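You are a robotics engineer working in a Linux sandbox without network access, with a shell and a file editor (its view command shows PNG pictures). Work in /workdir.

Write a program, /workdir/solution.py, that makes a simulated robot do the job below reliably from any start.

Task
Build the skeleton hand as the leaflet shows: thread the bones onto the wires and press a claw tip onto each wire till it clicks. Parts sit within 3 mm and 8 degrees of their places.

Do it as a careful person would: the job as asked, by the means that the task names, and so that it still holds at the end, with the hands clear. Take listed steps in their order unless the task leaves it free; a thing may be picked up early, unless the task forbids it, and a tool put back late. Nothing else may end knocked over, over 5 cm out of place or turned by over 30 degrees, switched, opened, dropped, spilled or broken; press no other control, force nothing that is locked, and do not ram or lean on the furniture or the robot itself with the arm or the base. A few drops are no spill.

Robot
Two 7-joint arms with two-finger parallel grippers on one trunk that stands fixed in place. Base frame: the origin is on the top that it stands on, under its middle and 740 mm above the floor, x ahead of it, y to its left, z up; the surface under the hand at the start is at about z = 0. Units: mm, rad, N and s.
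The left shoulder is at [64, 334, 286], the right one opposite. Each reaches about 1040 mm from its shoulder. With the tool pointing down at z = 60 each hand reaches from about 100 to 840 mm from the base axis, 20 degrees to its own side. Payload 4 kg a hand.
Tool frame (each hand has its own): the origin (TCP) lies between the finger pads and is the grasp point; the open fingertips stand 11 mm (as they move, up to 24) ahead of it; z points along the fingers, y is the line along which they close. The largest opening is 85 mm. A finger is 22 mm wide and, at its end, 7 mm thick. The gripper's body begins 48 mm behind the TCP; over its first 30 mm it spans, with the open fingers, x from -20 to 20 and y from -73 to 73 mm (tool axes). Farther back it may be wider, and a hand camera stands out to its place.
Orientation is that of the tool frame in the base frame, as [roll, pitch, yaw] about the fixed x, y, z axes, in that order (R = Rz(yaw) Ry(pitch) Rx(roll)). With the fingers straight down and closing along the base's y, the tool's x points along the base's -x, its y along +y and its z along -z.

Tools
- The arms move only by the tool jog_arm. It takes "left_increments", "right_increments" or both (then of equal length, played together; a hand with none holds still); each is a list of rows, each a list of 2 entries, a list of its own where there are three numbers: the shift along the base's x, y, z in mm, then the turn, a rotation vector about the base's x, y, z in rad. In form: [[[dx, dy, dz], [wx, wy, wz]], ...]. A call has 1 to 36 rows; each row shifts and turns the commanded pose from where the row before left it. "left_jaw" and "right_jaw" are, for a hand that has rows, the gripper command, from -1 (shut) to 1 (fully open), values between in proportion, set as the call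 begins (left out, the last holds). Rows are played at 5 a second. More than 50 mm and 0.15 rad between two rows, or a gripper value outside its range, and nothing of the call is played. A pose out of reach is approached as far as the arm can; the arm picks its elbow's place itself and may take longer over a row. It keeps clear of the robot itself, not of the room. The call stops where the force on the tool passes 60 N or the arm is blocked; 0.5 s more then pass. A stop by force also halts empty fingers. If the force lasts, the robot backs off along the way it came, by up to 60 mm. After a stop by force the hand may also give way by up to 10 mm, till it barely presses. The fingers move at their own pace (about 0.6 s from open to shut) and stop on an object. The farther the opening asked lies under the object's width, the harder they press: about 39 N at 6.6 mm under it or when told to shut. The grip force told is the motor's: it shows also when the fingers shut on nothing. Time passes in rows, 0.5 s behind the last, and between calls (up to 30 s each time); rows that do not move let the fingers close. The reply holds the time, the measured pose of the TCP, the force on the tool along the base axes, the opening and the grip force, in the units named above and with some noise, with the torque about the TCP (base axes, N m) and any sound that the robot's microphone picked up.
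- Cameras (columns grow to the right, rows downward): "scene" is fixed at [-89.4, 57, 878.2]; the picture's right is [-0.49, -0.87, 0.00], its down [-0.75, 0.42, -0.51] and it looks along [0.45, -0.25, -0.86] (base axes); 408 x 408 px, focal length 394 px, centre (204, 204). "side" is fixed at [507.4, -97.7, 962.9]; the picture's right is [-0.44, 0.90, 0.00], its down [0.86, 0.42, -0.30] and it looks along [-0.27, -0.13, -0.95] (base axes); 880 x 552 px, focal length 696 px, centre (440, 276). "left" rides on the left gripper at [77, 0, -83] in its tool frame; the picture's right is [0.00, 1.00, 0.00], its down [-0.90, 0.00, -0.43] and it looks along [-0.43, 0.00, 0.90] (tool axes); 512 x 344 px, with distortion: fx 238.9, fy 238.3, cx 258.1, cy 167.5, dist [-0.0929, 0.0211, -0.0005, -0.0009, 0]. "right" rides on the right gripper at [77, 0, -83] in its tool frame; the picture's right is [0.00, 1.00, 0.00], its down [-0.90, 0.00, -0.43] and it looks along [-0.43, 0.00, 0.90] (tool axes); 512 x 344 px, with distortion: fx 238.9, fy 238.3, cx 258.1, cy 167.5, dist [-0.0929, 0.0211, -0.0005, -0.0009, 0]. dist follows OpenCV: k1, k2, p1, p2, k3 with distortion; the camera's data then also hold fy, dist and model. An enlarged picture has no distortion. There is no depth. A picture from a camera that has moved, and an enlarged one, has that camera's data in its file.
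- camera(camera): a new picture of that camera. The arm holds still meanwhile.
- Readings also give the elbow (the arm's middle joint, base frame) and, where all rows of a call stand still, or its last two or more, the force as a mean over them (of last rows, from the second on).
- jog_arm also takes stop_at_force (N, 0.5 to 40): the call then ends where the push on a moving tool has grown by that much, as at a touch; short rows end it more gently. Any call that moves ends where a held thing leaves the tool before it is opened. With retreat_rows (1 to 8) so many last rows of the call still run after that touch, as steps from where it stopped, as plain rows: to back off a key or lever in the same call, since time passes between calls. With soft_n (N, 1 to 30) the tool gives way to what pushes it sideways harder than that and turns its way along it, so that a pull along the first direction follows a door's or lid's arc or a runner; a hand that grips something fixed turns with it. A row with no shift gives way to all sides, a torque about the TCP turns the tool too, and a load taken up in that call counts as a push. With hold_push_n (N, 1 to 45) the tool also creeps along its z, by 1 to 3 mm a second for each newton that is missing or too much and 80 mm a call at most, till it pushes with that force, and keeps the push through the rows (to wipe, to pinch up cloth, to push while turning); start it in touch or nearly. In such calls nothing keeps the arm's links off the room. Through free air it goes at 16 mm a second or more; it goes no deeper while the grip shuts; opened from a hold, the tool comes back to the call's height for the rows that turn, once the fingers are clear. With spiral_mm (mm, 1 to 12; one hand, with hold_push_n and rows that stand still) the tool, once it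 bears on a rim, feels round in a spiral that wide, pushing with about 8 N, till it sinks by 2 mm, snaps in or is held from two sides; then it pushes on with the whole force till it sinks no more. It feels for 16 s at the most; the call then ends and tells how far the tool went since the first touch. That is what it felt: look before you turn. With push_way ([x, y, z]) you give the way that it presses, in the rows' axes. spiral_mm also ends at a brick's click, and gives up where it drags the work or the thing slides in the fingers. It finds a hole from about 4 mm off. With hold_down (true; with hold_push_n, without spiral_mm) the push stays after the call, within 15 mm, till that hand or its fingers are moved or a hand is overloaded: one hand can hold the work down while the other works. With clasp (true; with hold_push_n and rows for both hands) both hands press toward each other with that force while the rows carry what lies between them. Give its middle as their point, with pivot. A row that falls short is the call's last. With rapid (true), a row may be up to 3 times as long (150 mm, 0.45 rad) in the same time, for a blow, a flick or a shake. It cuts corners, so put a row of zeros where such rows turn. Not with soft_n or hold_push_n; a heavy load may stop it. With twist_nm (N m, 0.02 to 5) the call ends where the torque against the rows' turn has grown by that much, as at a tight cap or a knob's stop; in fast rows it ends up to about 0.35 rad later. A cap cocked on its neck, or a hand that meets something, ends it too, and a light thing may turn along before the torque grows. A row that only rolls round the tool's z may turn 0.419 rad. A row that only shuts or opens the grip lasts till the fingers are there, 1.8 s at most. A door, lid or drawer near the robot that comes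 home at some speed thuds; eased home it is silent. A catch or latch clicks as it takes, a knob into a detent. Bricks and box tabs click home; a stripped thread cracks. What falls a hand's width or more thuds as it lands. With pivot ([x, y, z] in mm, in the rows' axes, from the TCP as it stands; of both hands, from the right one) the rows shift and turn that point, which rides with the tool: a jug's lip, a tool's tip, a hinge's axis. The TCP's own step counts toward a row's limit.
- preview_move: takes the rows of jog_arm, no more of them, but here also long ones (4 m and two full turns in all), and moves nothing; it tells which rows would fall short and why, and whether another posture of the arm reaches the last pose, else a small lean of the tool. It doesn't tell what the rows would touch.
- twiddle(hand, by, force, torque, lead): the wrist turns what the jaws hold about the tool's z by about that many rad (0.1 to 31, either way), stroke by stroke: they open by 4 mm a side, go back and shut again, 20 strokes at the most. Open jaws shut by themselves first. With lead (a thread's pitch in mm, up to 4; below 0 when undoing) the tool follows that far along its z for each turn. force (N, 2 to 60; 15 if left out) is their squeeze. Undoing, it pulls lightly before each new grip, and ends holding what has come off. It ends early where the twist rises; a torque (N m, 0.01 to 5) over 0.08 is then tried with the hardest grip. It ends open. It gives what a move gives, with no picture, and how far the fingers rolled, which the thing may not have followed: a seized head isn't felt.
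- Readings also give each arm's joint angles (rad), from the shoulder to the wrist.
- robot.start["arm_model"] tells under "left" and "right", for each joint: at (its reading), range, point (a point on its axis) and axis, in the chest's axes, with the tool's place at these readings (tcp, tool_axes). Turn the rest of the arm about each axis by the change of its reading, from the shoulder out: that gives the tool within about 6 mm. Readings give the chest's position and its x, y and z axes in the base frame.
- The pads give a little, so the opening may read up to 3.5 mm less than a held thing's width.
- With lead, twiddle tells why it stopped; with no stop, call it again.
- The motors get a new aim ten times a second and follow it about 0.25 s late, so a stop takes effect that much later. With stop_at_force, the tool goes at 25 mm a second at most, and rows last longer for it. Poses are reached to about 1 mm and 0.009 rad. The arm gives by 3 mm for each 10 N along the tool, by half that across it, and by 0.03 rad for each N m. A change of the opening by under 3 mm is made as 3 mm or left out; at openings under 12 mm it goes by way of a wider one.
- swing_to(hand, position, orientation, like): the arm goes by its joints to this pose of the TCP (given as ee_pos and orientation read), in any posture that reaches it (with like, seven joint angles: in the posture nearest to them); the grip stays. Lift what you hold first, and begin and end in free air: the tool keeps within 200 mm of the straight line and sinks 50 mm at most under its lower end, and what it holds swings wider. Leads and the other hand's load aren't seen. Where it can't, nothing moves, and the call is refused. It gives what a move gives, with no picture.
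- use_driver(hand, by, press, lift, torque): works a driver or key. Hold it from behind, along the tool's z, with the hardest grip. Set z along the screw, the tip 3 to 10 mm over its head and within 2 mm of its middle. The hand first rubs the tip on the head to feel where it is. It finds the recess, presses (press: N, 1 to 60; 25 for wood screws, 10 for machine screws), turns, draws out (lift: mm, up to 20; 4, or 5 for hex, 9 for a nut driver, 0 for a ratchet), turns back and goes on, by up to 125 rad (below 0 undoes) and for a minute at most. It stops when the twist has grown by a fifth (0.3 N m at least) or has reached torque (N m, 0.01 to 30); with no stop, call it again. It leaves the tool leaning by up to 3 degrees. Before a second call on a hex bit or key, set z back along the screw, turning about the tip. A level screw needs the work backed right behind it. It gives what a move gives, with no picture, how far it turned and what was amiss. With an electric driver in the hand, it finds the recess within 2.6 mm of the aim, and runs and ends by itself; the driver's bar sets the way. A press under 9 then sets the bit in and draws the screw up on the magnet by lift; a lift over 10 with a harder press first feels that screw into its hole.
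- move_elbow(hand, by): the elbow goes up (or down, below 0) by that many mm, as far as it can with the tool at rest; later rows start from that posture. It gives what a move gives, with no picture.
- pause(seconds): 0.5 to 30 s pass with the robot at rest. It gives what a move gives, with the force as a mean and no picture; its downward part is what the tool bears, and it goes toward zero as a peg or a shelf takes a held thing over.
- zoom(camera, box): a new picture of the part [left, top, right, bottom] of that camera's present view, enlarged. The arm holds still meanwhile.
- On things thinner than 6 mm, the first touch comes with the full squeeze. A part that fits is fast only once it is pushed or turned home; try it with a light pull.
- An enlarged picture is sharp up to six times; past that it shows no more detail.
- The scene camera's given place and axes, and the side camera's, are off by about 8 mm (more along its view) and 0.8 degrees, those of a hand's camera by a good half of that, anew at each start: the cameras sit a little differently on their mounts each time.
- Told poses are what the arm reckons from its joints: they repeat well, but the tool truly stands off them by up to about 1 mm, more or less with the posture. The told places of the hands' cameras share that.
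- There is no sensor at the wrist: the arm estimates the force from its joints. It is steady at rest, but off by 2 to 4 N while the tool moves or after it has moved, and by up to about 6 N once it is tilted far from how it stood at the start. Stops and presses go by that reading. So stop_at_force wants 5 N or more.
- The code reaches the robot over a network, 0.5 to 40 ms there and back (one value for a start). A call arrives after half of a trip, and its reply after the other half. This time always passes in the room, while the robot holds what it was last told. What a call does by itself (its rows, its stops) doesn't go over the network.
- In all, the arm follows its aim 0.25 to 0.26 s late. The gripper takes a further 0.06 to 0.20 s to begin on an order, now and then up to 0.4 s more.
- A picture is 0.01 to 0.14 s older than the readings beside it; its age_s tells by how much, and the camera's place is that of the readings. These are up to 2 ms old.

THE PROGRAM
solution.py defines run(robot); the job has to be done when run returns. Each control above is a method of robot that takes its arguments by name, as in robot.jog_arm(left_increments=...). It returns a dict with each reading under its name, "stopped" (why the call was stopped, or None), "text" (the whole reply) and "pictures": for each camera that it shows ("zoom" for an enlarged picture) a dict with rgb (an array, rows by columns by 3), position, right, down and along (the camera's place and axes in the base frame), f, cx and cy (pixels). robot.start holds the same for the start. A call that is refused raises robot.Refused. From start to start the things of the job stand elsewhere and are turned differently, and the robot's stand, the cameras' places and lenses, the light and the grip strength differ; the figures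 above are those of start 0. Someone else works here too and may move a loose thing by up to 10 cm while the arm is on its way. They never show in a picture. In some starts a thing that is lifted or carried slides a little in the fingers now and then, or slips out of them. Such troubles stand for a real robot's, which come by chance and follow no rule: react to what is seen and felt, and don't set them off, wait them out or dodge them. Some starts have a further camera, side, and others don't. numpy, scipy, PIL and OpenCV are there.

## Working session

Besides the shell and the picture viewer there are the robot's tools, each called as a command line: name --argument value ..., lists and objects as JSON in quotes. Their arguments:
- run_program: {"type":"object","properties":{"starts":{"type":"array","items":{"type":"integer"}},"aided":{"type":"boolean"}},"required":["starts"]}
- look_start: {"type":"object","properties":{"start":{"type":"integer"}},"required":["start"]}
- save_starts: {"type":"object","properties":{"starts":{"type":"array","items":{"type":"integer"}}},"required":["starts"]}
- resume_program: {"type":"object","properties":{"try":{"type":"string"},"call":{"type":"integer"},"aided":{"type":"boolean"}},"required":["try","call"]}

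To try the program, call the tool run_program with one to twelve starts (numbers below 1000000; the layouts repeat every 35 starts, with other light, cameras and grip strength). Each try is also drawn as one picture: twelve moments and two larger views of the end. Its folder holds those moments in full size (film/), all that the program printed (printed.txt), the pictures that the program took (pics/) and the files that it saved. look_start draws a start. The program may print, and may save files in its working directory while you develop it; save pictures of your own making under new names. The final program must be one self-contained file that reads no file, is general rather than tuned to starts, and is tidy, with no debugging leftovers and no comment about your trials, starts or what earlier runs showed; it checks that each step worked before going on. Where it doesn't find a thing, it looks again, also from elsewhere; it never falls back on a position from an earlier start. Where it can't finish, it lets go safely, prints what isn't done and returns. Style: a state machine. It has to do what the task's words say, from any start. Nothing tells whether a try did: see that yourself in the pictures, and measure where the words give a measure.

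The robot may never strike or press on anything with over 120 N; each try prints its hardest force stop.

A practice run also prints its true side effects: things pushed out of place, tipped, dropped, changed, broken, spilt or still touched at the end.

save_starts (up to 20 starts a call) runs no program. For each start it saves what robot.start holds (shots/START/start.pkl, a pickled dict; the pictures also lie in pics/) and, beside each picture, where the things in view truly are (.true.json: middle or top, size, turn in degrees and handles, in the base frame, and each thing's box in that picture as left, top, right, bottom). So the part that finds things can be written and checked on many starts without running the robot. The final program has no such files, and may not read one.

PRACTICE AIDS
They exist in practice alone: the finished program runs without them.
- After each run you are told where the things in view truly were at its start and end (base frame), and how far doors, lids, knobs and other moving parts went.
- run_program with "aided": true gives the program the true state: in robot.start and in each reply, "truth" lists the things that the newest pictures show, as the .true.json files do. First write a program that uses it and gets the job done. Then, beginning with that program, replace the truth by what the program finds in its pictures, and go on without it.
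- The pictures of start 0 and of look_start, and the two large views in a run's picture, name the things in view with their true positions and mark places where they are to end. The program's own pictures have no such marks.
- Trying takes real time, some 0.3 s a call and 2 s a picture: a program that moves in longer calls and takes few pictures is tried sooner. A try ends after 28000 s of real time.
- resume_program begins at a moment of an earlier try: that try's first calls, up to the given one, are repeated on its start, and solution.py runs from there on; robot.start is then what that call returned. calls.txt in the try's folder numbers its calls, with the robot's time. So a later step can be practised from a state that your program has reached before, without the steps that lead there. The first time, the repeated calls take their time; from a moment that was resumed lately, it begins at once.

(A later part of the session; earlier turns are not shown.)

```bash
cd /workdir && cat src/g_*.py
```

```text
# ------------------------------------------------------------------ choosing grips and places

LEAST_TILT, MOST_TILT, STAND_LEAN = np.radians([-45, 55, 10])
FLOOR_GAP = 0.6
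HOVER = 48.0
CLEAR_OPENING = 33.0
LEAST_DEPTH = 22.0
SIDE_LOOKS = ((-29.0, 29.0), (0.0, 56.0), (-56.0, 0.0))

Grip = collections.namedtuple("Grip", "hand tcp tool opening purpose")
Mounting = collections.namedtuple("Mounting", "merit tool tilt sides")


def righting_tilt(axis):
    """The tool's tilt that sets upright what lies along an axis of the tool frame."""
    return np.arctan2(axis[0], -axis[2])


def lowest_corner(tool):
    """How far the lower corner of the fingertips lies under the TCP."""
    return PAD_HALF_WIDTH * abs(tool[..., 2, 0]) - PAD_FRONT * tool[..., 2, 2]


def upright_grips(part, tilt):
    """Grips from above on a standing part, as rows of (TCP, yaw, tilt, merit)."""
    yaw, height = lattice(circle(24), [4.0, 6.0] if part.kind is CLAW else [2.6, 10.5, 16.5]).T
    front = part.place + (height[:, None] - part.kind.foot + 4 * abs(tilt)) * UP
    return np.c_[front - PAD_FRONT * tool_axes(yaw, tilt)[:, :, 2], yaw, tilt + 0 * yaw, -height / 3, 2 * part.kind.radius + 0 * yaw]


def cross_grips(part, to_stand):
    """Grips across a part's rim at any tilt, as rows of (TCP, yaw, tilt, merit): such as can stand it up, or any."""
    rows, skin = [], part.skin()[::3]
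    ends = [part.axis] if part.kind is CLAW or part.stands else [part.axis, -part.axis]
    tilts = np.radians([55, 50, 45, 40, 35, 20, 10, 0, -10, -20, -35, -40, -45])
    for axis, flip, tilt in itertools.product(ends, circle(16 if part.stands else 2), tilts):
        yaw = np.arctan2(axis[1], axis[0]) + flip
        tool = tool_axes(yaw, tilt)
        upright = righting_tilt(axis @ tool)
        lean = upright - np.clip(upright, LEAST_TILT, MOST_TILT)
        if to_stand and abs(lean) > STAND_LEAN:
            continue
        rim = part.place + np.linspace(*part.kind.rim, 5)[:, None] * axis
        lows = np.unique(np.maximum(rim[2, 2] - np.arange(3, 17, 1.5), part.bottom() + FLOOR_GAP))
        along, low = lattice(np.arange(-16, 16.1, 0.8), lows).T
        tcp = (rim[2] - PAD_FRONT * tool[:, 2] + along[:, None] * heading(yaw)) * (1, 1, 0) + (low + lowest_corner(tool))[:, None] * UP
        on_pad = (rim - tcp[:, None]) @ tool
        hold = np.minimum(PAD_HALF_WIDTH - abs(on_pad[..., 0]), PAD_FRONT - on_pad[..., 2]).max(1)
        merit, good = np.minimum(hold, 6.5) - 2 * abs(tilt) - 0.02 * abs(along), hold > 2.4
        if to_stand:
            stood = tool_axes(0.0, upright - lean)
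            up = tool @ stood[2]
            drop = (skin @ up).min() - tcp @ up + lowest_corner(stood)
            merit, good = merit - 8 * abs(lean) - 0.8 * np.maximum(drop - 1.2, 0) - abs(upright), good & (drop < 5)
        grips = np.c_[tcp, np.tile([yaw, tilt], (len(tcp), 1)), merit, np.full(len(tcp), 2 * part.kind.radius)][good]
        rows.append(grips[np.argsort(-merit[good])[:5 if part.stands else 50:2]])
    return np.vstack(rows + [np.zeros((0, 7))])


def shifting_grips(part):
    """Grips that only serve to take a part out of a tight place: askew, high up, or at a bone's shaft."""
    rows, skin = [], part.skin()[::2]
    stations = np.linspace(*part.kind.rim, 3) if part.kind is CLAW else np.linspace(-1, 1, 7) * part.kind.rim[0]
    stations = part.place + stations[:, None] * part.axis
    lows = part.bottom() + np.array([FLOOR_GAP, 4, 8, BOARD_TOP + 0.4])
    skews, tilts = np.radians([0, 15, -15, 30, -30, 45, -45]), np.radians([0, 12, -12, 28, -28])
    for flip, skew, tilt in itertools.product(circle(2), skews, tilts):
        yaw = np.arctan2(part.axis[1], part.axis[0]) + flip + skew
        tool = tool_axes(yaw, tilt)
        station, along, low = lattice(range(len(stations)), np.arange(-9, 10, 3.0), lows).T
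        middle = stations[station.astype(int)]
        tcp = (middle - PAD_FRONT * tool[:, 2] + along[:, None] * heading(yaw)) * (1, 1, 0) + (low + lowest_corner(tool))[:, None] * UP
        on_pad, between = (stations - tcp[:, None]) @ tool, (skin - tcp[:, None]) @ tool
        hold = np.minimum(PAD_HALF_WIDTH - 4.5 - abs(on_pad[..., 0]), PAD_FRONT - on_pad[..., 2]).max(1)
        across = np.where(abs(between[..., 0]) < PAD_HALF_WIDTH + 3 + 20 * abs(tilt), between[..., 1], 0)
        tcp += (across.max(1) + across.min(1))[:, None] / 2 * tool[:, 1]
        merit = 1.5 * np.minimum(hold, 3) - 6 * abs(skew) - 3 * abs(tilt) - 0.15 * abs(along)
        rows.append(np.c_[tcp, np.tile([yaw, tilt], (len(tcp), 1)), merit, np.ptp(across, axis=1)][hold > -2.3])
    return np.vstack(rows)


class Bench:
    """What is known of the bench, and what the arms can do on it."""

    def __init__(self, arms):
        self.arms = arms
        self.walls, self.leaflets = (590.0, -415.0), None
        self.boards = self.clutter = self.palm = None
        self.parts, self.known_mountings = [], {}

    def room(self, hand, heights, other_joints=None):
        other = self.arms[HANDS[hand == HANDS[0]]]
        for arm in self.arms.values():
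            raise_disc(heights, arm.shoulder, 48, 345)
        q = PARKED * other.signs if other_joints is None else other_joints
        return Room(self.arms[hand], heights, self.walls, other.capsules(q))

    def heights(self, without=None, clutter=True):
        heights = np.max([self.leaflets, self.boards, self.clutter * clutter], axis=0)
        for body in self.parts + [self.palm]:
            if body is not without:
                heights_of(body, heights)
        return heights

    def heights_round(self, wire):
        """The heights of all but one wire and what is on it."""
        return self.heights() * (np.hypot(MAP_X - self.palm.tip(wire)[0], MAP_Y - self.palm.tip(wire)[1]) > 21)

    def blind_heights(self):
        """Heights that are safe before the bench has been looked over."""
        return np.where(MAP_X > 370, 275, 205).astype(np.float32)

    def near(self, place, but=None):
        return [body for body in self.parts + [self.palm] if body is not but and np.linalg.norm(body.place - place) < 180]

    def rested(self, part):
        """A part in the nearest pose in which it could be at rest."""
        axis, droop = part.axis, -CLAW_DROOP * (part.kind is CLAW)
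        if axis[2] > 0.96:
            axis = UP
        elif abs(np.arcsin(axis[2]) - droop) < 0.12:
            axis = heading(np.arctan2(axis[1], axis[0]), droop)
        rested = Part(part.kind, part.place, axis)
        under = np.maximum(self.boards, heights_of(self.palm))[cells(rested.skin())]
        sink = min(rested.bottom() - np.r_[0, np.intersect1d(under, (BOARD_TOP, PALM_BASE[2]))], key=abs)
        rested.place[2] -= sink * (abs(sink) < 6.5)
        return rested

    def mountings(self, hand, wire):
        """The ways in which a hand can work over a wire, the best first."""
        key = hand, wire, tuple(self.palm.stacks), tuple(np.round(np.r_[self.palm.place[:2] / 5, self.palm.yaw * 20]))
        if key not in self.known_mountings:
            room = self.room(hand, self.heights_round(wire))
            flip, skew, tilt = lattice([0, np.pi], [0, -0.25, 0.25, -0.55, 0.55, -0.85, 0.85], [0, -0.2, 0.2]).T
            tools = tool_axes(self.palm.yaw + flip + skew, tilt)
            low = self.palm.tip(wire) - (LEAST_DEPTH - 3) * UP - PAD_FRONT * tools[:, :, 2]
            rise = self.clear_height() + 45 - low[0, 2]
            ease = room.ease(low, tools, CLEAR_OPENING, rise, 2)
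            found = []
            for sides in SIDE_LOOKS:
                least = np.min([ease] + [room.ease(low + rise * UP + side * tools[:, :, 1], tools, 20) for side in sides], 0)
                merit = np.minimum(least, 0.4) - 0.6 * abs(skew) - 2 * abs(tilt) - 0.002 * abs(sum(sides))
                found += [Mounting(merit[i], tools[i], tilt[i], sides) for i in np.flatnonzero(least > 0.04)]
            self.known_mountings[key] = sorted(found, key=lambda mounting: -mounting.merit)
        return self.known_mountings[key]

    def clear_height(self):
        """The height of the palm with all that is on it."""
        return max(max(self.palm.seat(wire)[2], self.palm.tip(wire)[2]) for wire in range(len(FINGERS)))

    def spots(self, heights):
        """Free places on the bench top, the roomiest and handiest first."""
        free = (heights == 0) & (MAP_X < self.walls[0] - 40) & (MAP_Y > self.walls[1] + 60)
        clearance = CELL * cv2.distanceTransform(free.astype(np.uint8), cv2.DIST_L2, 5)
        spots = lattice(np.arange(130, 600, 22.0), np.arange(-560, 460, 22.0), [0.0])
        clearance = clearance[cells(spots)]
        merit = np.minimum(clearance, 65) - np.linalg.norm(spots - self.palm.place, axis=1) / 14
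        merit -= 0.15 * np.maximum(260 - spots[:, 0], 0)
        order = np.argsort(-merit)
        return spots[order[clearance[order] > 34]]

    def setting_down(self, hand, held, purpose, wire, without=None):
        """The tool's pose to 'stand' or 'lay' a held part where the next step can take it, or just to 'leave' it; or None."""
        tilt = righting_tilt(held.axes[:, 2]) * (purpose != "leave")
        if purpose == "lay":
            tilt -= np.sign(tilt) * (np.pi / 2 + CLAW_DROOP * (held.kind is CLAW))
        if not LEAST_TILT - 2 * STAND_LEAN < tilt < MOST_TILT + 2 * STAND_LEAN:
            return None
        tools = tool_axes(circle(16), np.clip(tilt, LEAST_TILT, MOST_TILT))
        offsets = max(lowest_corner(tools[0]), -(held.skin() @ tools[0, 2]).min()) * UP - tools @ held.place * (1, 1, 0)
        heights = self.heights(without)
        rooms = {name: self.room(name, heights) for name in HANDS}
        takers = [name for name in HANDS if purpose != "stand" or self.mountings(name, wire)]
        spots = self.spots(heights)
        for batch in (spots[i:i + 30] for i in range(0, min(len(spots), 450), 30)):
            tcp, tool = (batch[:, None] + offsets).reshape(-1, 3), np.tile(tools, (len(batch), 1, 1))
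            ease = rooms[hand].ease(tcp + 2 * UP, tool, CLEAR_OPENING + 3, HOVER, 6).reshape(len(batch), -1)
            if ease.max() < 0.1:
                continue
            place = np.repeat(batch, len(tools), axis=0)
            if purpose == "stand":
                after = place + 28 * UP, tool_axes(np.tile(circle(16), len(batch)))
            else:
                head = tool @ held.axes[:, 2]
                tool_after = tool_axes(np.arctan2(head[:, 1], head[:, 0]), MOST_TILT)
                after = place + 12 * UP - PAD_FRONT * tool_after[:, :, 2], tool_after
            if purpose != "leave":
                then = [rooms[name].ease(*after, 40, HOVER, 8) - 0.1 * (name != hand) for name in takers]
                then = np.max(then + [0 * tcp[:, 0]], 0).reshape(ease.shape)
                ease = np.minimum(ease, np.sort(then)[:, -4, None] if purpose == "stand" else then)
            if ease.max() >= 0.1:
                best = np.argmax(np.where(ease < 0.1, -9, np.minimum(ease, 0.45)) - 0.006 * np.arange(len(batch))[:, None])
                return tcp[best], tool[best]
        return None

    def grip(self, hand, part, purpose, wire, posture=None, clutter=True):
        """The best grip by which a hand can take a part to 'mount', 'stand', 'lay' or 'shift' it; or None."""
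        mounting = next(iter(self.mountings(hand, wire)), None)
        if purpose == "mount" and not (mounting and part.stands) or purpose in ("lay", "shift") and part.stands:
            return None
        rows = (upright_grips(part, mounting.tilt) if purpose == "mount" else
                shifting_grips(part) if purpose == "shift" else cross_grips(part, purpose == "stand"))
        if not len(rows):
            return None
        room, tools = self.room(hand, self.heights(part, clutter)), tool_axes(rows[:, 3], rows[:, 4])
        floor = min(self.boards[cells(part.place)], BOARD_TOP) if part.bottom() > BOARD_TOP / 2 else 0
        rows[:, 2] = np.maximum(rows[:, 2], floor + FLOOR_GAP + lowest_corner(tools))
        ease = room.ease(rows[:, :3], tools, 2 * part.kind.radius, HOVER)
        rows, tools, ease = rows[ease > 0.03], tools[ease > 0.03], ease[ease > 0.03]
        if not len(rows):
            return None
        openings, roominess = np.zeros((2, len(rows)))
        for level, (extra, spare) in enumerate(((7, 0), (11, 0), (15, 0), (15, 4)), 1):
            fits = np.flatnonzero(roominess == level - 1)
            fits = fits[room.ease(rows[fits, :3], tools[fits], rows[fits, 6] + extra, 0, spare) > 0] if len(fits) else fits
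            openings[fits], roominess[fits] = rows[fits, 6] + extra, level
        q = room.arm.inverse(rows[:, :3], tools)[0]
        if posture is None and mounting:
            posture = room.arm.inverse((self.palm.tip(wire) + 40 * UP)[None], mounting.tool[None])[0][0]
        merit = rows[:, 5] + 1.2 * roominess + 8 * np.minimum(ease, 0.35) + 1.5 * np.sin(int(part.failures) * (rows[:, 3] + 1))
        merit -= 0 if posture is None else 0.4 * abs(q - posture).max(1)
        tried = set()
        for best in np.argsort(-merit):
            if roominess[best] and round(rows[best, 4], 2) not in tried and len(tried) < 4:
                held = part.gripped(rows[best, :3], tools[best])
                if purpose == "mount" or self.setting_down(hand, held, purpose.replace("shift", "lay"), wire, part):
                    return Grip(hand, rows[best, :3], tools[best], openings[best], purpose)
                tried.add(round(rows[best, 4], 2))
        return None

    def viewpoints(self, hand, target, aside, above, count, opening, posture, but=None):
        """Poses from which the hand's camera sees a point from different sides; the last is the nearest to a posture."""
        room = self.room(hand, self.heights())
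        yaw, tilt, side, level, ahead = lattice(circle(12), [0, -0.35, 0.35], [-1, 1, 0], [0, 1, 2], [45, 0]).T
        tools = tool_axes(yaw, tilt)
        rays = np.einsum("nij,nj->ni", tools, np.c_[ahead, side * aside, -above - 60 * level])
        tcp = target + rays - tools @ CAMERA_PLACE
        ease = room.ease(tcp, tools, opening, 0, 14)
        blocked = self.room(hand, self.heights(but)).above(target + np.linspace(0.12, 1, 60)[:, None] * rays[:, None], 8) < 0
        merit = 3 * np.minimum(ease, 0.3) + 0.6 * abs(side) - 2 * abs(tilt) - 0.5 * level + 0.004 * ahead - 3 * blocked
        q, rays = room.arm.inverse(tcp, tools)[0], unit(rays)
        merit = np.where(ease > 0.03, merit, -99) - 0.5 * abs(q - posture).max(1)
        chosen = [merit.argmax()]
        while len(chosen) < count:
            apart = np.linalg.norm(rays[:, None] - rays[chosen], axis=2).min(1)
            chosen.append(np.argmax(merit + 8 * np.minimum(apart, 0.38) - 0.4 * abs(q - q[chosen[-1]]).max(1)))
        if merit[chosen].min() < -50:
            raise Trouble("there is no place to look from")
        return [(tcp[i], tools[i]) for i in chosen[::-1]]
```

```bash
cd /workdir && cat src/h_*.py
```

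```text
# ------------------------------------------------------------------ the job

SURVEY_POSES = ((350, -260, 350, 1.9, 0.2), (300, -80, 370, 1.9, 0.5), (330, -80, 350, 3.1, -0.05),
                (410, -200, 360, 3.1, 0.35), (360, -240, 350, -2.0, 0.1), (330, -40, 360, -1.2, 0.3),
                (340, -150, 380, -0.3, 0.0), (380, -230, 370, -0.9, 0.45))
STEPS = [(kind, wire) for kind in KINDS for wire in np.argsort(KNUCKLE_TOPS).tolist() if kind in LEAFLET_STACKS[wire]]
PURPOSES = ("mount", "stand", "lay", "shift")
GRIPPER_THROAT = 48.0
SEARCH_RADIUS = 135.0
TOUCH, HELD_PUSH, HARDEST_PUSH = 7.0, 20.0, 47.0
PRESS_STEP, OUTWARD_GIVE = 4.0, 2.0
MOST_TROUBLES, MOST_SURVEYS, MOST_SEARCHES, MOST_FAILURES, MOST_PRESSES = 40, 12, 40, 7, 6


class Builder:
    """The state machine. Each state is a method that gives the next state, or None at the end."""

    def __init__(self, robot):
        self.robot, self.driver = robot, Driver(robot)
        self.eyes = {hand: Eye(robot.start["pictures"][hand]) for hand in HANDS}
        self.bench = Bench(self.driver.arms)
        self.stacks = [()] * len(FINGERS)
        self.hand = HANDS[0]
        self.loads = dict.fromkeys(HANDS)
        self.part = self.grip = self.mounting = self.lost_at = None
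        self.at_wire = False
        self.troubles = self.surveys = self.searches = self.fruitless = self.misses = self.presses = 0

    def run(self):
        state = self.rise
        while state:
            try:
                state = state()
            except (Trouble, self.robot.Refused) as trouble:
                print(f"{state.__name__}: {trouble}")
                self.troubles += 1
                state = self.recover if self.troubles <= MOST_TROUBLES else self.finish if state != self.finish else None
        self.report()

    # -------------------------------------------------------------- helpers

    @property
    def steps_left(self):
        return [(kind, wire) for kind, wire in STEPS if kind not in self.stacks[wire]]

    @property
    def kind(self):
        return self.steps_left[0][0]

    @property
    def wire(self):
        return self.steps_left[0][1]

    @property
    def pose(self):
        return self.driver.pose(self.hand)

    @property
    def held(self):
        """The part in the working hand, reckoned from its tool."""
        return self.loads[self.hand]

    def room(self, heights=None):
        heights = self.bench.heights() if heights is None else heights
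        return self.bench.room(self.hand, heights, self.driver.joints(HANDS[self.hand == HANDS[0]]))

    def travel(self, tcp, tool, opening=None, heights=None):
        load = self.held and self.held.skin()[::7]
        self.driver.travel(self.room(heights), tcp, tool, None if self.held else opening, load)

    def park(self, heights=None):
        arm = self.driver.arms[self.hand]
        if not self.driver.is_at(self.hand, *(x[0] for x in arm.forward(PARKED * arm.signs)[:2]), 25):
            self.driver.go(self.room(heights), PARKED * arm.signs, load=self.held and self.held.skin()[::7])

    def take_turn(self, hand, heights=None):
        """Makes one hand the working one, with the other parked."""
        self.hand = HANDS[hand == HANDS[0]]
        self.park(heights)
        self.hand = hand

    def zoom(self, box):
        picture = self.robot.zoom(camera=self.hand, box=box)["pictures"]["zoom"]
        return View(self.eyes[self.hand], picture, *self.pose, self.driver.opening(self.hand))

    def look(self, point, width):
        return self.zoom(self.eyes[self.hand].box(*self.pose, point, width))

    def look_round(self, target, aside, above, width, count=2, opening=CLEAR_OPENING, posture=None, but=None):
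        views, posture = [], self.driver.joints(self.hand) if posture is None else posture
        for tcp, tool in self.bench.viewpoints(self.hand, target, aside, above, count, opening, posture, but):
            self.travel(tcp, tool, opening)
            views.append(self.look(target, width))
        return views

    def holds(self, kind):
        return abs(self.driver.opening(self.hand) - 2 * kind.radius + 0.7) < (10 if self.grip.purpose == "shift" else 2.3)

    def refit_held(self, view, play):
        """Finds the held part anew in a view."""
        part = self.held.carried(view.tcp, view.tool).fit([view], np.array(play), (3, 2, 1.2, 0.8, 0.8), frame=view.tool)
        self.loads[self.hand] = part.seen_from(view.tcp, view.tool)

    def release(self):
        self.loads[self.hand] = None
        self.driver.jaws(self.hand, CLEAR_OPENING)

    def lower(self, tcp, tool):
        """Goes down to a pose, exactly and with care; tells whether nothing was in the way."""
        if not self.driver.line(self.hand, tcp + 4 * UP, tool, step=5, stop_at_force=TOUCH):
            self.driver.settle(self.hand, tcp + 4 * UP, tool)
            self.driver.line(self.hand, tcp, tool, step=2.5, stop_at_force=TOUCH)
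        return self.pose[0][2] < tcp[2] + 2.5

    # -------------------------------------------------------------- looking the bench over

    def rise(self):
        for hand in HANDS:
            x, y, z = self.driver.pose(hand)[0]
            self.driver.line(hand, np.array([min(x, 420), y, max(z, 360)]))
        return self.survey

    def survey_views(self):
        """Pictures from several poses of the working hand; other poses after each fruitless survey."""
        side, groups = 1 if self.hand == "right" else -1, []
        shift = 90 * heading(2.4 * self.fruitless - 4) * bool(self.fruitless)
        width, height = self.eyes[self.hand].size.tolist()
        for x, y, z, yaw, tilt in SURVEY_POSES:
            tcp = np.array([x, side * y + 30 * (1 - side), z]) + shift * (0.5, side, 0)
            tool = tool_axes(side * yaw + 0.5 * self.fruitless, tilt)
            if self.room(self.bench.blind_heights()).ease(tcp, tool, 20)[0] > 0:
                self.travel(tcp, tool, 20, self.bench.blind_heights())
                groups.append([self.zoom([left, top, left + width // 2, top + height // 2])
                               for top in (0, height // 2) for left in (0, width // 2)])
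        return groups

    def finger_views(self):
        views = []
        for opening in (60, 20):
            self.driver.jaws(self.hand, opening)
            views.append(self.look(self.pose[0], 68))
        return views

    def take_stock(self, found, kept=()):
        """Enters newly found parts, with the failures of those that were known at their places."""
        for part in found:
            part.failures = max([old.failures for old in self.bench.parts if np.linalg.norm(old.place - part.place) < 45
                                 and old.kind is part.kind and old not in kept] + [0])
        self.bench.parts = list(kept) + found

    def survey(self):
        """Looks over the whole bench with both hands."""
        bench, groups, clouds, worker = self.bench, [], [], self.hand
        self.surveys += 1
        if self.surveys > MOST_SURVEYS or self.fruitless > 4:
            return self.finish
        for hand in sorted(HANDS, key=lambda hand: (hand == worker) == bool(self.loads[worker])):
            self.take_turn(hand, bench.blind_heights())
            views = self.survey_views()
            groups += views
            if bench.leaflets is None:
                clouds.append(calibrate(self.eyes[hand], views, self.finger_views()))
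        if clouds:
            bench.walls, bench.leaflets = find_walls(groups), find_leaflets(np.vstack(clouds))
        views = [view for group in groups for view in group]
        votes = Votes(views, (20, bench.walls[1] + 22), (bench.walls[0] - 22, 600), bench.leaflets)
        palm = find_palm(votes, views, self.stacks)
        if palm is None:
            self.fruitless += 1
            return self.survey
        parts = find_parts(votes, views, palm, [])
        bench.palm = palm
        bench.boards, bench.clutter = find_clutter(groups, parts + [palm], bench.leaflets)
        self.take_stock(parts)
        for part in parts:
            part.adopt(bench.rested(part))
        return self.check if self.at_wire else self.choose

    def search(self):
        """Looks over the surroundings of a place where a part has gone missing."""
        bench, middle, self.lost_at = self.bench, self.lost_at * (1, 1, 0), None
        self.searches += 1
        if self.searches > MOST_SEARCHES:
            return self.finish
        views = self.look_round(middle, 110, 335, 2.4 * SEARCH_RADIUS, 4, 20, but=bench.palm)
        low, high = middle[:2] - SEARCH_RADIUS - 25, middle[:2] + SEARCH_RADIUS + 25
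        votes = Votes(views, np.maximum(low, (20, bench.walls[1] + 22)), np.minimum(high, (bench.walls[0] - 22, 600)), bench.leaflets)
        kept = [part for part in bench.parts if np.linalg.norm(part.place - middle) > SEARCH_RADIUS - 20]
        self.take_stock([bench.rested(part) for part in find_parts(votes, views, bench.palm, kept)], kept)
        wanted = collections.Counter(kind for kind, _ in self.steps_left)
        return self.survey if wanted - collections.Counter(part.kind for part in bench.parts) else self.choose

    # -------------------------------------------------------------- taking a part

    def choose(self):
        """Picks the part, the hand and the grip for the next step."""
        if self.held:
            return self.carry
        if not self.steps_left:
            return self.finish
        bench = self.bench
        parts = [part for part in bench.parts if part.kind is self.kind and part.failures < MOST_FAILURES]
        parts.sort(key=lambda part: (int(part.failures), -part.failures, np.linalg.norm(part.place - bench.palm.place)))
        hands = sorted(HANDS, key=lambda hand: -max([m.merit for m in bench.mountings(hand, self.wire)] + [-9]) - 0.15 * (hand == self.hand))
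        for clutter, purpose, part, rank in itertools.product((True, False), PURPOSES, parts, (0, 1)):
            grip = bench.grip(hands[(rank + int(part.failures) // 2) % 2], part, purpose, self.wire, clutter=clutter)
            if grip:
                self.part, self.grip, self.lost_at = part, grip, part.place
                self.take_turn(grip.hand)
                return self.inspect
        self.fruitless += 1
        return self.survey

    def inspect(self):
        """Looks at the chosen part from near by, and settles the grip."""
        part, bench = self.part, self.bench
        posture = self.driver.arms[self.hand].inverse(self.grip.tcp[None], self.grip.tool[None])[0][0]
        views = self.look_round(part.place, 55, 215, 85, 2, self.grip.opening, posture, part)
        others = bench.near(part.place, part)
        part.refind(views, np.array([6, 6, 3, 0.2, 0.2, 0.2]), 7 * heading(circle(5)), others)
        rested = bench.rested(part).fit(views, np.array([3, 3, 0, 0, 0, 0.2]), (3, 2, 1.2, 0.8), others)
        if agreement(rested, views, others) > agreement(part, views, others) - 0.07:
            part.adopt(rested)
        if agreement(part, views, others, 40) < 0.7 - 0.04 * part.failures:
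            part.failures += 0.5
            return self.search
        for clutter in (True, False):
            grip = bench.grip(self.hand, part, self.grip.purpose, self.wire, posture, clutter)
            if grip:
                self.grip = grip
                return self.pick
        part.failures += 0.5
        return self.choose

    def pick(self):
        """Takes the chosen part, after a last look at it."""
        part, (hand, tcp, tool, opening, _), driver = self.part, self.grip, self.driver
        self.travel(tcp + HOVER * UP, tool, opening, self.bench.heights(clutter=False))
        others, before = self.bench.near(part.place, part), part.place
        view = self.look(part.place, 75)
        part.fit([view], np.array([1.3, 1.3, 0.5, 0.02, 0.02, 0.02]), (2.5, 1.5, 1, 0.8), others)
        likeness, shift = part.likeness(view, others), part.place - before
        if likeness is None or likeness > 0.55 - 0.05 * part.failures and np.linalg.norm(shift) < 4:
            driver.line(hand, tcp + shift + HOVER * UP, tool)
            if self.lower(tcp + shift, tool):
                driver.jaws(hand, 0)
                if self.holds(part.kind):
                    self.loads[hand], self.misses = part.gripped(*self.pose), 0
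                    self.bench.parts.remove(part)
                    driver.lift(hand, HOVER, step=25)
                    return self.carry
                driver.jaws(hand, opening)
            driver.line(hand, tcp + shift + HOVER * UP, step=25)
        part.failures += 1
        return self.choose

    def carry(self):
        """Decides where the held part goes."""
        tilt = righting_tilt(self.held.axes[:, 2])
        self.mounting = next((m for m in self.bench.mountings(self.hand, self.wire) if abs(m.tilt - tilt) < 0.18), None)
        return self.aim if self.mounting and self.misses < 4 else self.set_down

    def set_down(self):
        """Stands the held part on a free place, or lays it there handily."""
        purposes = ("lay", "stand", "leave") if self.grip.purpose in ("lay", "shift") else ("stand", "lay", "leave")
        for again in (False, True):
            pose = next(filter(None, (self.bench.setting_down(self.hand, self.held, purpose, self.wire) for purpose in purposes)), None)
            if pose is None:
                raise Trouble("there is no free place for the part")
            if not self.driver.is_at(self.hand, pose[0] + HOVER * UP, pose[1], 8):
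                self.travel(pose[0] + HOVER * UP, pose[1])
            if not again:
                self.refit_held(self.look(self.held.carried(*self.pose).place, 60), (1.5, 0.4, 1.5, 0.02, 0.08, 0.02))
        if not self.lower(pose[0] - 0.3 * UP, pose[1]) and self.pose[0][2] > pose[0][2] + 6 and not self.misses:
            self.misses += 1
            self.driver.lift(self.hand, HOVER, step=25)
            return self.survey
        part = self.bench.rested(self.held.carried(*self.pose))
        part.failures = self.part.failures + 0.3
        self.bench.parts.append(part)
        self.release()
        self.driver.lift(self.hand, HOVER, step=25)
        return self.choose

    # -------------------------------------------------------------- putting a part on its wire

    def refit_palm(self, views):
        """Finds the palm anew in some views; tells whether it is there."""
        palm = Palm(self.bench.palm.place, self.bench.palm.yaw, self.stacks)
        palm.fit(views, np.array([6, 6, 1.5, 0.003, 0.003, 0.06]), (7, 4, 2, 1.2, 0.8, 0.8))
        scores = [score for score in (palm.likeness(view) for view in views) if score is not None]
        if min(scores, default=0) < 0.55:
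            return False
        self.bench.palm = palm
        return True

    def look_ahead(self):
        """A view of the held part and of what lies ahead of it."""
        tcp, tool = self.pose
        return self.look(tcp + tool @ (0, 0, 32), 100)

    def over_wire(self, height):
        """The pose that holds the part upright on the wire's line, its foot so high over the wire's tip."""
        lean = np.cross(self.mounting.tool @ self.held.axes[:, 2], UP)
        tool = turn(lean * ramp(np.linalg.norm(lean), 0.02, 0.05)) @ self.mounting.tool
        foot = self.held.place - self.held.kind.foot * self.held.axes[:, 2]
        return self.bench.palm.tip(self.wire) + height * UP - tool @ foot, tool

    def over_palm(self):
        return self.over_wire(self.bench.clear_height() + 14 - self.bench.palm.tip(self.wire)[2])

    def palm_stays(self, view):
        palm = Palm(self.bench.palm.place, self.bench.palm.yaw, self.stacks)
        before = palm.tip(self.wire)
        self.held.carried(view.tcp, view.tool).paint(view, view.free, (IVORY, DARK), 0)
        palm.fit([view], np.array([4, 4, 0.01, 0, 0, 0.04]), (4, 2, 1.2))
        return np.linalg.norm(palm.tip(self.wire) - before) < 2.5 and (palm.likeness(view) or 1) > 0.45

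    def aim(self):
        """Finds the wire and the held part in the same pictures, and lines them up."""
        driver, views, (tcp, tool) = self.driver, [], self.over_palm()
        places = sorted((tcp + side * tool[:, 1] for side in self.mounting.sides), key=lambda p: np.linalg.norm(p - self.pose[0]))
        self.travel(places[0], tool)
        for place in places:
            if views:
                driver.line(self.hand, place, tool)
            views.append(self.look_ahead())
            self.refit_held(views[-1], (2, 0.4, 1.5, 0.015, 0.04, 0.015))
        for view in views:
            self.held.carried(view.tcp, view.tool).paint(view, view.free, (IVORY, DARK), 0)
        if not self.refit_palm(views):
            return self.survey
        if abs(righting_tilt(self.held.axes[:, 2]) - self.mounting.tilt) > 0.22:
            return self.carry
        driver.line(self.hand, *self.over_palm())
        driver.line(self.hand, *self.over_wire(7), step=5, stop_at_force=TOUCH)
        view, before = self.look_ahead(), self.held.place
        self.refit_held(view, (1, 0.3, 1, 0.005, 0.02, 0.005))
        if np.linalg.norm(self.held.place - before) > 1.2 or not self.palm_stays(view):
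            return self.back_off
        self.held.place = (self.held.place + before) / 2
        driver.settle(self.hand, *self.over_wire(5))
        self.at_wire, self.presses, driver.heard = True, 0, ""
        return self.push_on if self.kind is CLAW else self.thread

    def back_off(self):
        """Draws the held part up from the wire, for another try."""
        self.misses += 1
        self.driver.lift(self.hand, self.over_palm()[0][2] - self.pose[0][2], step=15)
        self.at_wire = False
        return self.carry

    def depth_on_wire(self):
        return self.bench.palm.tip(self.wire)[2] - self.held.carried(*self.pose).bottom()

    def ease_off(self):
        if self.driver.push(self.hand) > 5:
            self.driver.lift(self.hand, 0.3 * self.driver.push(self.hand))

    def leave_wire(self):
        top = max(self.bench.palm.tip(self.wire)[2] + 30, self.bench.palm.seat(self.wire)[2] + self.kind.length + 15)
        self.release()
        self.driver.lift(self.hand, top + PAD_FRONT - self.pose[0][2], step=25)
        return self.check

    def thread(self):
        """Lowers the held bone over the wire, and lets go of it once it is well on."""
        driver, palm = self.driver, self.bench.palm
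        deepest = min(palm.tip(self.wire)[2] - palm.seat(self.wire)[2] - 1.5, GRIPPER_THROAT - 5 + self.held.place[2] + self.kind.foot)
        tcp, tool = self.over_wire(0)
        depths = np.linspace(LEAST_DEPTH, deepest, 8)
        clear = self.room(self.bench.heights_round(self.wire)).ease(tcp - depths[:, None] * UP, tool, CLEAR_OPENING) > 0
        if not driver.line(self.hand, *self.over_wire(-7), step=2, stop_at_force=TOUCH):
            driver.line(self.hand, *self.over_wire(-depths[clear].max(initial=LEAST_DEPTH)), step=5, stop_at_force=TOUCH + 3)
        self.ease_off()
        return self.leave_wire() if self.depth_on_wire() > 10 and self.palm_stays(self.look_ahead()) else self.back_off

    def push_on(self):
        """Sets the held claw tip on the wire and pushes it down."""
        driver = self.driver
        driver.line(self.hand, *self.over_wire(-CLAW_DEPTH - 2), step=1.3, stop_at_force=TOUCH)
        if self.depth_on_wire() < 1.5:
            return self.back_off
        tcp, tool = self.over_wire(-CLAW_DEPTH - 11)
        inward = unit((driver.arms[self.hand].shoulder - tcp) * (1, 1, 0))
        driver.line(self.hand, tcp + OUTWARD_GIVE * inward, tool, step=1.6, stop_at_force=HELD_PUSH)
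        self.ease_off()
        return self.leave_wire()

    def press(self):
        """Sets the shut fingertips on the claw's point, guides it over the wire and presses till it clicks."""
        driver, tool, point = self.driver, self.mounting.tool, self.part.world(CLAW.head * UP)
        self.presses += 1
        has_clicked, touch = driver.has_heard_click(), point - fingertip(0) * tool[:, 2]
        self.travel(touch + 30 * UP, tool, 0, heights_of(self.part, self.bench.heights()))
        driver.line(self.hand, touch + 9 * UP, tool)
        driver.settle(self.hand, touch + 9 * UP, tool)
        if driver.line(self.hand, touch - 14 * UP, tool, step=1.3, stop_at_force=TOUCH):
            goal = self.pose[0] + self.bench.palm.tip(self.wire) - point
            driver.lift(self.hand, -PRESS_STEP)
            for _ in range(14):
                tcp, axes = self.pose
                driver.play(self.hand, [[((goal - tcp) * (0.7, 0.7, 0) - PRESS_STEP * UP) / 2, turn_between(axes, tool) / 4]] * 2)
                if driver.has_heard_click() and (not has_clicked or driver.push(self.hand) > 22) or driver.push(self.hand) > HARDEST_PUSH:
                    break
        driver.lift(self.hand, 0.6 * driver.push(self.hand) + 35, step=8)
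        return self.check

    def check(self):
        """Looks from the side whether the part is on its wire."""
        kind, wire, bench, stacks = self.kind, self.wire, self.bench, self.stacks
        bare = bench.palm
        bench.palm = bare.bearing(wire, kind)
        try:
            views = self.look_round(bare.seat(wire), 135, 165, 120, but=bench.palm)
        finally:
            bench.palm = bare
        self.stacks = bare.bearing(wire, kind).stacks
        found = self.refit_palm(views)
        part = Part(kind, bench.palm.seat(wire) - kind.head * UP, UP)
        bare = Palm(bench.palm.place, bench.palm.yaw, stacks)
        is_on = found and max(fills(part, bare, view) for view in views) > 0.55
        seat = part.place[2]
        proud = part.fit(views, np.array([1, 1, 5, 0.05, 0.05, 0]), (7, 4, 2, 1.2, 0.8), [bare]).place[2] - seat
        has_clicked, is_true = self.driver.has_heard_click(), proud < 1.8 and part.axis[2] > np.cos(0.07)
        if is_on and (kind is not CLAW or has_clicked and (is_true or self.presses > 1) or is_true and self.presses > 1):
            self.at_wire, self.fruitless = False, 0
            return self.choose
        self.stacks, bench.palm, self.part = stacks, bare, part
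        if is_on:
            return self.press if self.presses < MOST_PRESSES else self.finish
        self.at_wire, self.lost_at = not found, bare.seat(wire)
        return self.search if found else self.survey

    # -------------------------------------------------------------- trouble, and the end

    def recover(self):
        """Gets the hand clear, and finds out how things stand."""
        if self.held and not self.holds(self.held.kind):
            self.loads[self.hand], self.lost_at = None, self.pose[0]
        if self.pose[0][2] < 250:
            if not self.held:
                self.driver.jaws(self.hand, CLEAR_OPENING)
            self.driver.lift(self.hand, min(250 - self.pose[0][2], 130), step=25)
        if self.held:
            self.at_wire, self.misses = False, self.misses + 1
            return self.carry
        if self.at_wire:
            return self.check
        if self.part:
            self.part.failures += 1
        return self.survey if self.lost_at is None else self.search

    def finish(self):
        """Lets go of what is held, and takes both hands clear."""
        pose = self.held and self.bench.setting_down(self.hand, self.held, "leave", self.wire)
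        if pose:
            self.travel(pose[0] + HOVER * UP, pose[1])
            self.lower(*pose)
            self.release()
            self.driver.lift(self.hand, HOVER, step=25)
        self.take_turn(self.hand, self.bench.blind_heights())
        self.park(self.bench.blind_heights())

    def report(self):
        for kind, wire in self.steps_left:
            print(f"Not done: the {kind.name} of the {FINGERS[wire]}.")
        if not self.steps_left:
            print("The hand is built.")


def run(robot):
    Builder(robot).run()
```

```bash
cd /workdir && cat dev/t_log.py; cat lv; cat dev/benches.py; cat dev/plan_all.py; ls runs | tail -20; ls shots | head -50
```

```text
# ---- dev logging
import pickle as _pk, time as _tm, traceback as _tb, os as _os, io as _io, zlib as _zl, json as _js, sys as _sys
_F = open('log.txt', 'w'); _P = lambda *a: print(*a, file=_F, flush=True); _B = []; _N = [0]
_OPT = _js.load(open('/workdir/dev/opt.json')); _S = int(_os.getcwd().split('start')[-1].split('_')[0])
np.set_printoptions(suppress=True, precision=2, linewidth=200)
class _Pk(_pk.Pickler):
    def persistent_id(s, o):
        if isinstance(o, type) and globals().get(o.__name__) is o and o.__module__ == Builder.__module__ or any(o is c for c in (Grip, Mounting)): return 'g:' + o.__name__
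        if isinstance(o, Kind): return 'k:%d' % KINDS.index(o)
        if o is _B[0].robot: return 'r:'
class _Un(_pk.Unpickler):
    def persistent_load(s, i): return globals()[i[2:]] if i[0] == 'g' else KINDS[int(i[2:])] if i[0] == 'k' else s.robot
def _snap(self, name):
    st, km = self.driver.state, self.bench.known_mountings; self.driver.state = {k: v for k, v in st.items() if k != 'pictures'}; self.bench.known_mountings = {}
    b = _io.BytesIO(); _Pk(b).dump((name, _N[0], self.__dict__)); self.driver.state, self.bench.known_mountings = st, km
    _os.makedirs('snap', exist_ok=True); open(f'snap/{_N[0]:04d}_{name}.pkl', 'wb').write(_zl.compress(b.getvalue(), 1))
def _unsnap(f, robot):
    u = _Un(_io.BytesIO(_zl.decompress(open(f, 'rb').read()))); u.robot = robot; name, n, d = u.load(); b = Builder.__new__(Builder); b.__dict__.update(d); return b, name, n
def _wrap(name):
    f = getattr(Builder, name)
    def g(self):
        t = _tm.process_time(); _P(f'[{_N[0]}] t={self.driver.state["time"]:.0f} {name.upper()} {self.hand}', (self.steps_left[0][0].name, int(self.wire)) if self.steps_left else '')
        if name in ('choose', 'pick', 'carry', 'search', 'recover', 'check', 'survey'): _snap(self, name)
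        try: r = f(self)
        except Trouble as e: _P('   TROUBLE', e, self.pose[0], self.driver.joints(self.hand)); raise
        except Exception: _P(_tb.format_exc()); raise
        if name in ('choose', 'inspect') and r is not None and r.__name__ in ('inspect', 'pick'):
            G = self.grip; _P('   grip', G.hand, G.purpose, 'part', self.part.place, self.part.axis, 'tcp', G.tcp, 'tilt %.0f' % np.degrees(np.arcsin(G.tool[2, 0])), 'y', G.tool[:2, 1], G.opening, 'fail %.1f' % self.part.failures, 'cpu %.1f' % (_tm.process_time() - t))
        if name in ('survey', 'search') and self.bench.palm:
            b = self.bench; _P('   palm', b.palm.place, round(b.palm.yaw, 3), np.array(b.walls), ' '.join('%s(%.0f %.0f %.0f|%.2f)' % (p.kind.name[0], *p.place, p.axis[2]) for p in b.parts), 'cpu %.1f' % (_tm.process_time() - t))
        return r
    g.__name__ = name; setattr(Builder, name, g)
for _n in 'rise survey search choose inspect pick carry set_down aim back_off thread push_on check press recover finish'.split(): _wrap(_n)
_note = Driver.note
def _n2(self, reply):
    _N[0] += 1; h = _B[0].hand; ex = [l for l in reply['text'].split('\n') if l.startswith('heard')]; B = _B[0]
    if reply['stopped'] or ex or reply[h + '_ee_pos'][2] < 45 or B.at_wire and _tb.extract_stack()[-5].name != 'travel':
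        self.state = reply
        _P('     move', _N[0], reply[h + '_ee_pos'], 'F', reply[h + '_wrist_force'], 'w', reply[h + '_gripper_width'], 'depth %.1f' % B.depth_on_wire() if B.at_wire and B.held else 'corner %.1f' % (B.pose[0][2] - lowest_corner(B.pose[1])), (reply['stopped'] or '')[:70], ex or '')
    return _note(self, reply)
Driver.note = _n2
_zoom = Builder.zoom
def _z2(self, box): _N[0] += 1; v = _zoom(self, box); v.n = _N[0]; return v
Builder.zoom = _z2
_fit = Body.fit
def _f2(self, views, play, *a, **k):
    p, A = self.place.copy(), self.axes.copy(); r = _fit(self, views, play, *a, **k); who = [f.name for f in _tb.extract_stack()[-3:-1]]; who = who[::-1] if who[1] == 'refind' else who
    if 0 < len(views) <= 2 and hasattr(views[0], 'n') and not any(w.startswith('find') or w[0] == '<' for w in who):
        F = k.get('frame', np.eye(3))
        _P('     fit', who[1], [v.n for v in views], 'd', (self.place - p) @ F, 'r', turn_between(A, self.axes) @ F * 57.3, 'like', [None if x is None else round(x, 2) for x in (self.likeness(v) for v in views)])
        for v in views:
            im = cv2.convertScaleAbs(v.rgb[:, :, ::-1], alpha=min(3, 220 / np.percentile(v.rgb, 99)))
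            for u in self.outline(v, np.zeros(v.size[::-1], np.uint8))[1]: cv2.circle(im, tuple((u * 8).astype(int)), 6, (0, 0, 255), -1, cv2.LINE_AA, 3)
            _os.makedirs('f', exist_ok=True); cv2.imwrite(f'f/{v.n:04d}_{who[1]}.jpg', im)
    return r
Body.fit = _f2
_fills = fills
def fills(*a): r = _fills(*a); _P('     fills %.2f' % r); return r
if _OPT.get('claws'):
    STEPS[:] = [s for s in STEPS if s[0] is CLAW]
    def palm_shape(stacks, _ps=palm_shape):
        shape = _ps([()] * 5)
        for w, s in enumerate(stacks):
            if s: shape += CLAW.shape.shifted((WIRE_PLACES[w], 0, WIRE_TIPS[w] - CLAW_DEPTH + CLAW.foot))
        return shape
    Palm.seat = lambda self, w: self.tip(w) + (CLAW.length * len(self.stacks[w]) - CLAW_DEPTH) * UP
exec(_OPT.get('code', ''))
def run(robot):
    if 'arm_model' in robot.start and not _OPT.get('resume'):
        B = Builder(robot); _B.append(B); f = f'/workdir/cache/{_S}.pkl'
        if _OPT.get('cached') and _os.path.exists(f):
            O = _unsnap(f, robot)[0]; B.eyes, B.bench = O.eyes, O.bench; B.bench.arms = B.driver.arms; rise = B.rise
            B.rise = lambda: (B.__dict__.pop('rise'), rise(), B.take_turn('left', B.bench.blind_heights()), B.park(B.bench.blind_heights()), B.choose)[-1]
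    else:
        B, name, _N[0] = _unsnap(_OPT['resume'], robot); _B.append(B); B.driver.state = robot.start
        B.rise = lambda: (B.__dict__.pop('rise'), getattr(B, name))[-1]
    B.run(); _P('END', B.driver.state['time'], 'troubles', B.troubles, 'surveys', B.surveys, 'searches', B.searches, 'left', len(B.steps_left))
#!/bin/bash
# lv run from to : compact log between call numbers
awk -v a=$2 -v b=$3 '/^\[/{n=substr($1,2)+0} n>=a&&n<=b' runs/$1/log.txt | grep -v "fills\|^END" | sed 's/stopped in row/row/; s/(\(right\|left\) hand): the force on the tool changed[^[]*/T /; s/; the comma[^[]*//; s/ cpu .*//; s/  */ /g; s/\[ /[/g' | cut -c1-${W:-170}
from dev.data import *
import zlib, io, glob
def bench_of(m,s):
    st=pickle.load(open(f'shots/{s%35}/start.pkl','rb')); f=f'/tmp/bench{s}.pkl'
    if not os.path.exists(f):
        g=sorted(glob.glob(f'runs/*_start{s}/snap/*_choose.pkl')); d=g[-1].split('/')[1]; g=[x for x in g if d in x][0]
        class U(pickle.Unpickler):
            def persistent_load(u,i): return getattr(m,i[2:]) if i[0]=='g' else m.KINDS[int(i[2:])] if i[0]=='k' else None
        b=U(io.BytesIO(zlib.decompress(open(g,'rb').read()))).load()[2]['bench']
        pickle.dump(dict(walls=b.walls,leaflets=b.leaflets,boards=b.boards,clutter=b.clutter,palm=(b.palm.place,b.palm.yaw),parts=[(m.KINDS.index(p.kind),p.place,p.axis) for p in b.parts]),open(f,'wb'))
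    b=load_bench(m,f,st); b.parts=[b.rested(p) for p in b.parts]; return b
def draw(m,b,c,r=130,text=''):
    H=b.heights(); i,j=m.cells(np.array(c)); n=r//2; W=np.pad(H,n)[i:i+2*n,j:j+2*n]
    im=cv2.applyColorMap(np.clip(np.sqrt(W/270)*255,0,255).astype(np.uint8),cv2.COLORMAP_TURBO)
    X=np.pad(m.MAP_X,n,mode='edge')[i:i+2*n,j:j+2*n]; Y=np.pad(m.MAP_Y,n,mode='edge')[i:i+2*n,j:j+2*n]
    im[(X>b.walls[0])|(Y<b.walls[1])]=255; im[np.pad(b.clutter,n)[i:i+2*n,j:j+2*n]>0]//=2
    im=cv2.resize(np.ascontiguousarray(im[::-1,::-1]),None,fx=3,fy=3,interpolation=cv2.INTER_NEAREST); cv2.putText(im,text,(3,14),0,.5,(255,255,255)); cv2.circle(im,(3*n,3*n),3,(255,255,255),-1)
    return im
def snap(m,f):
    class U(pickle.Unpickler):
        def persistent_load(u,i): return getattr(m,i[2:]) if i[0]=='g' else m.KINDS[int(i[2:])] if i[0]=='k' else None
    name,n,d=U(io.BytesIO(zlib.decompress(open(glob.glob('/workdir/runs/'+f+'*')[0],'rb').read()))).load(); B=m.Builder.__new__(m.Builder); B.__dict__.update(d); return B
np.set_printoptions(suppress=True,precision=2,linewidth=200)
from dev.benches import *
m=load(); from dev.why import why; np.set_printoptions(suppress=True,precision=2); ims=[]
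for s in map(int,sys.argv[1:]):
    b=bench_of(m,s); t=time.time(); out=[]
    for kind in m.KINDS:
      for sweep in range(5):
        left=[p for p in b.parts if p.kind is kind]; n=len(left)
        for p in left:
            g=next(filter(None,(b.grip(h,p,purpose,2,clutter=c) for c in (True,False) for purpose in m.PURPOSES for h in m.HANDS)),None)
            if g and g.purpose=='shift': print('   shift',s,p.place,'skew %.0f'%np.degrees(np.arcsin(p.axis@g.tool[:,1])),'low %.1f'%(g.tcp[2]-m.lowest_corner(g.tool)),'tilt %.0f'%np.degrees(np.arcsin(g.tool[2,0])),'open %.0f'%g.opening,'held',p.gripped(g.tcp,g.tool).place)
            if g: b.parts.remove(p); out.append(f"{kind.name[0]}{'^' if p.stands else '_'}{g.hand[0]}{g.purpose[:2].upper() if g.purpose=='shift' else g.purpose[0]}{g.opening:.0f}/{np.degrees(np.arcsin(g.tool[2,0])):.0f}")
        if n==len([p for p in b.parts if p.kind is kind]): break
      for p in [p for p in b.parts if p.kind is kind]:
        out.append(f'NONE{kind.name[0]}{p.place.round()}'); ims.append(draw(m,b,p.place,text=f'{s} {kind.name[0]} {p.place.round()} {p.axis.round(1)}'))
        if os.environ.get("WHY"): why(m,b,p)
      b.parts=[p for p in b.parts if p.kind is not kind]
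    print(s,' '.join(out),'%.0fs'%(time.time()-t))
if ims:
    ims+=[0*ims[0]]*(-len(ims)%4); cv2.imwrite('v/a.png',np.vstack([np.hstack(ims[i:i+4]) for i in range(0,len(ims),4)]))
016_start9
017_start0
017_start8
018_start0
018_start8
019_start2
020_start3
020_start4
020_start5
020_start6
020_start8
021_start3
022_start0
022_start1
022_start10
022_start2
022_start25
022_start3
022_start7
022_start9
0
1
10
11
12
13
14
15
16
17
18
19
2
20
21
22
23
24
25
26
27
28
29
3
30
31
32
33
34
4
5
6
7
8
9
```

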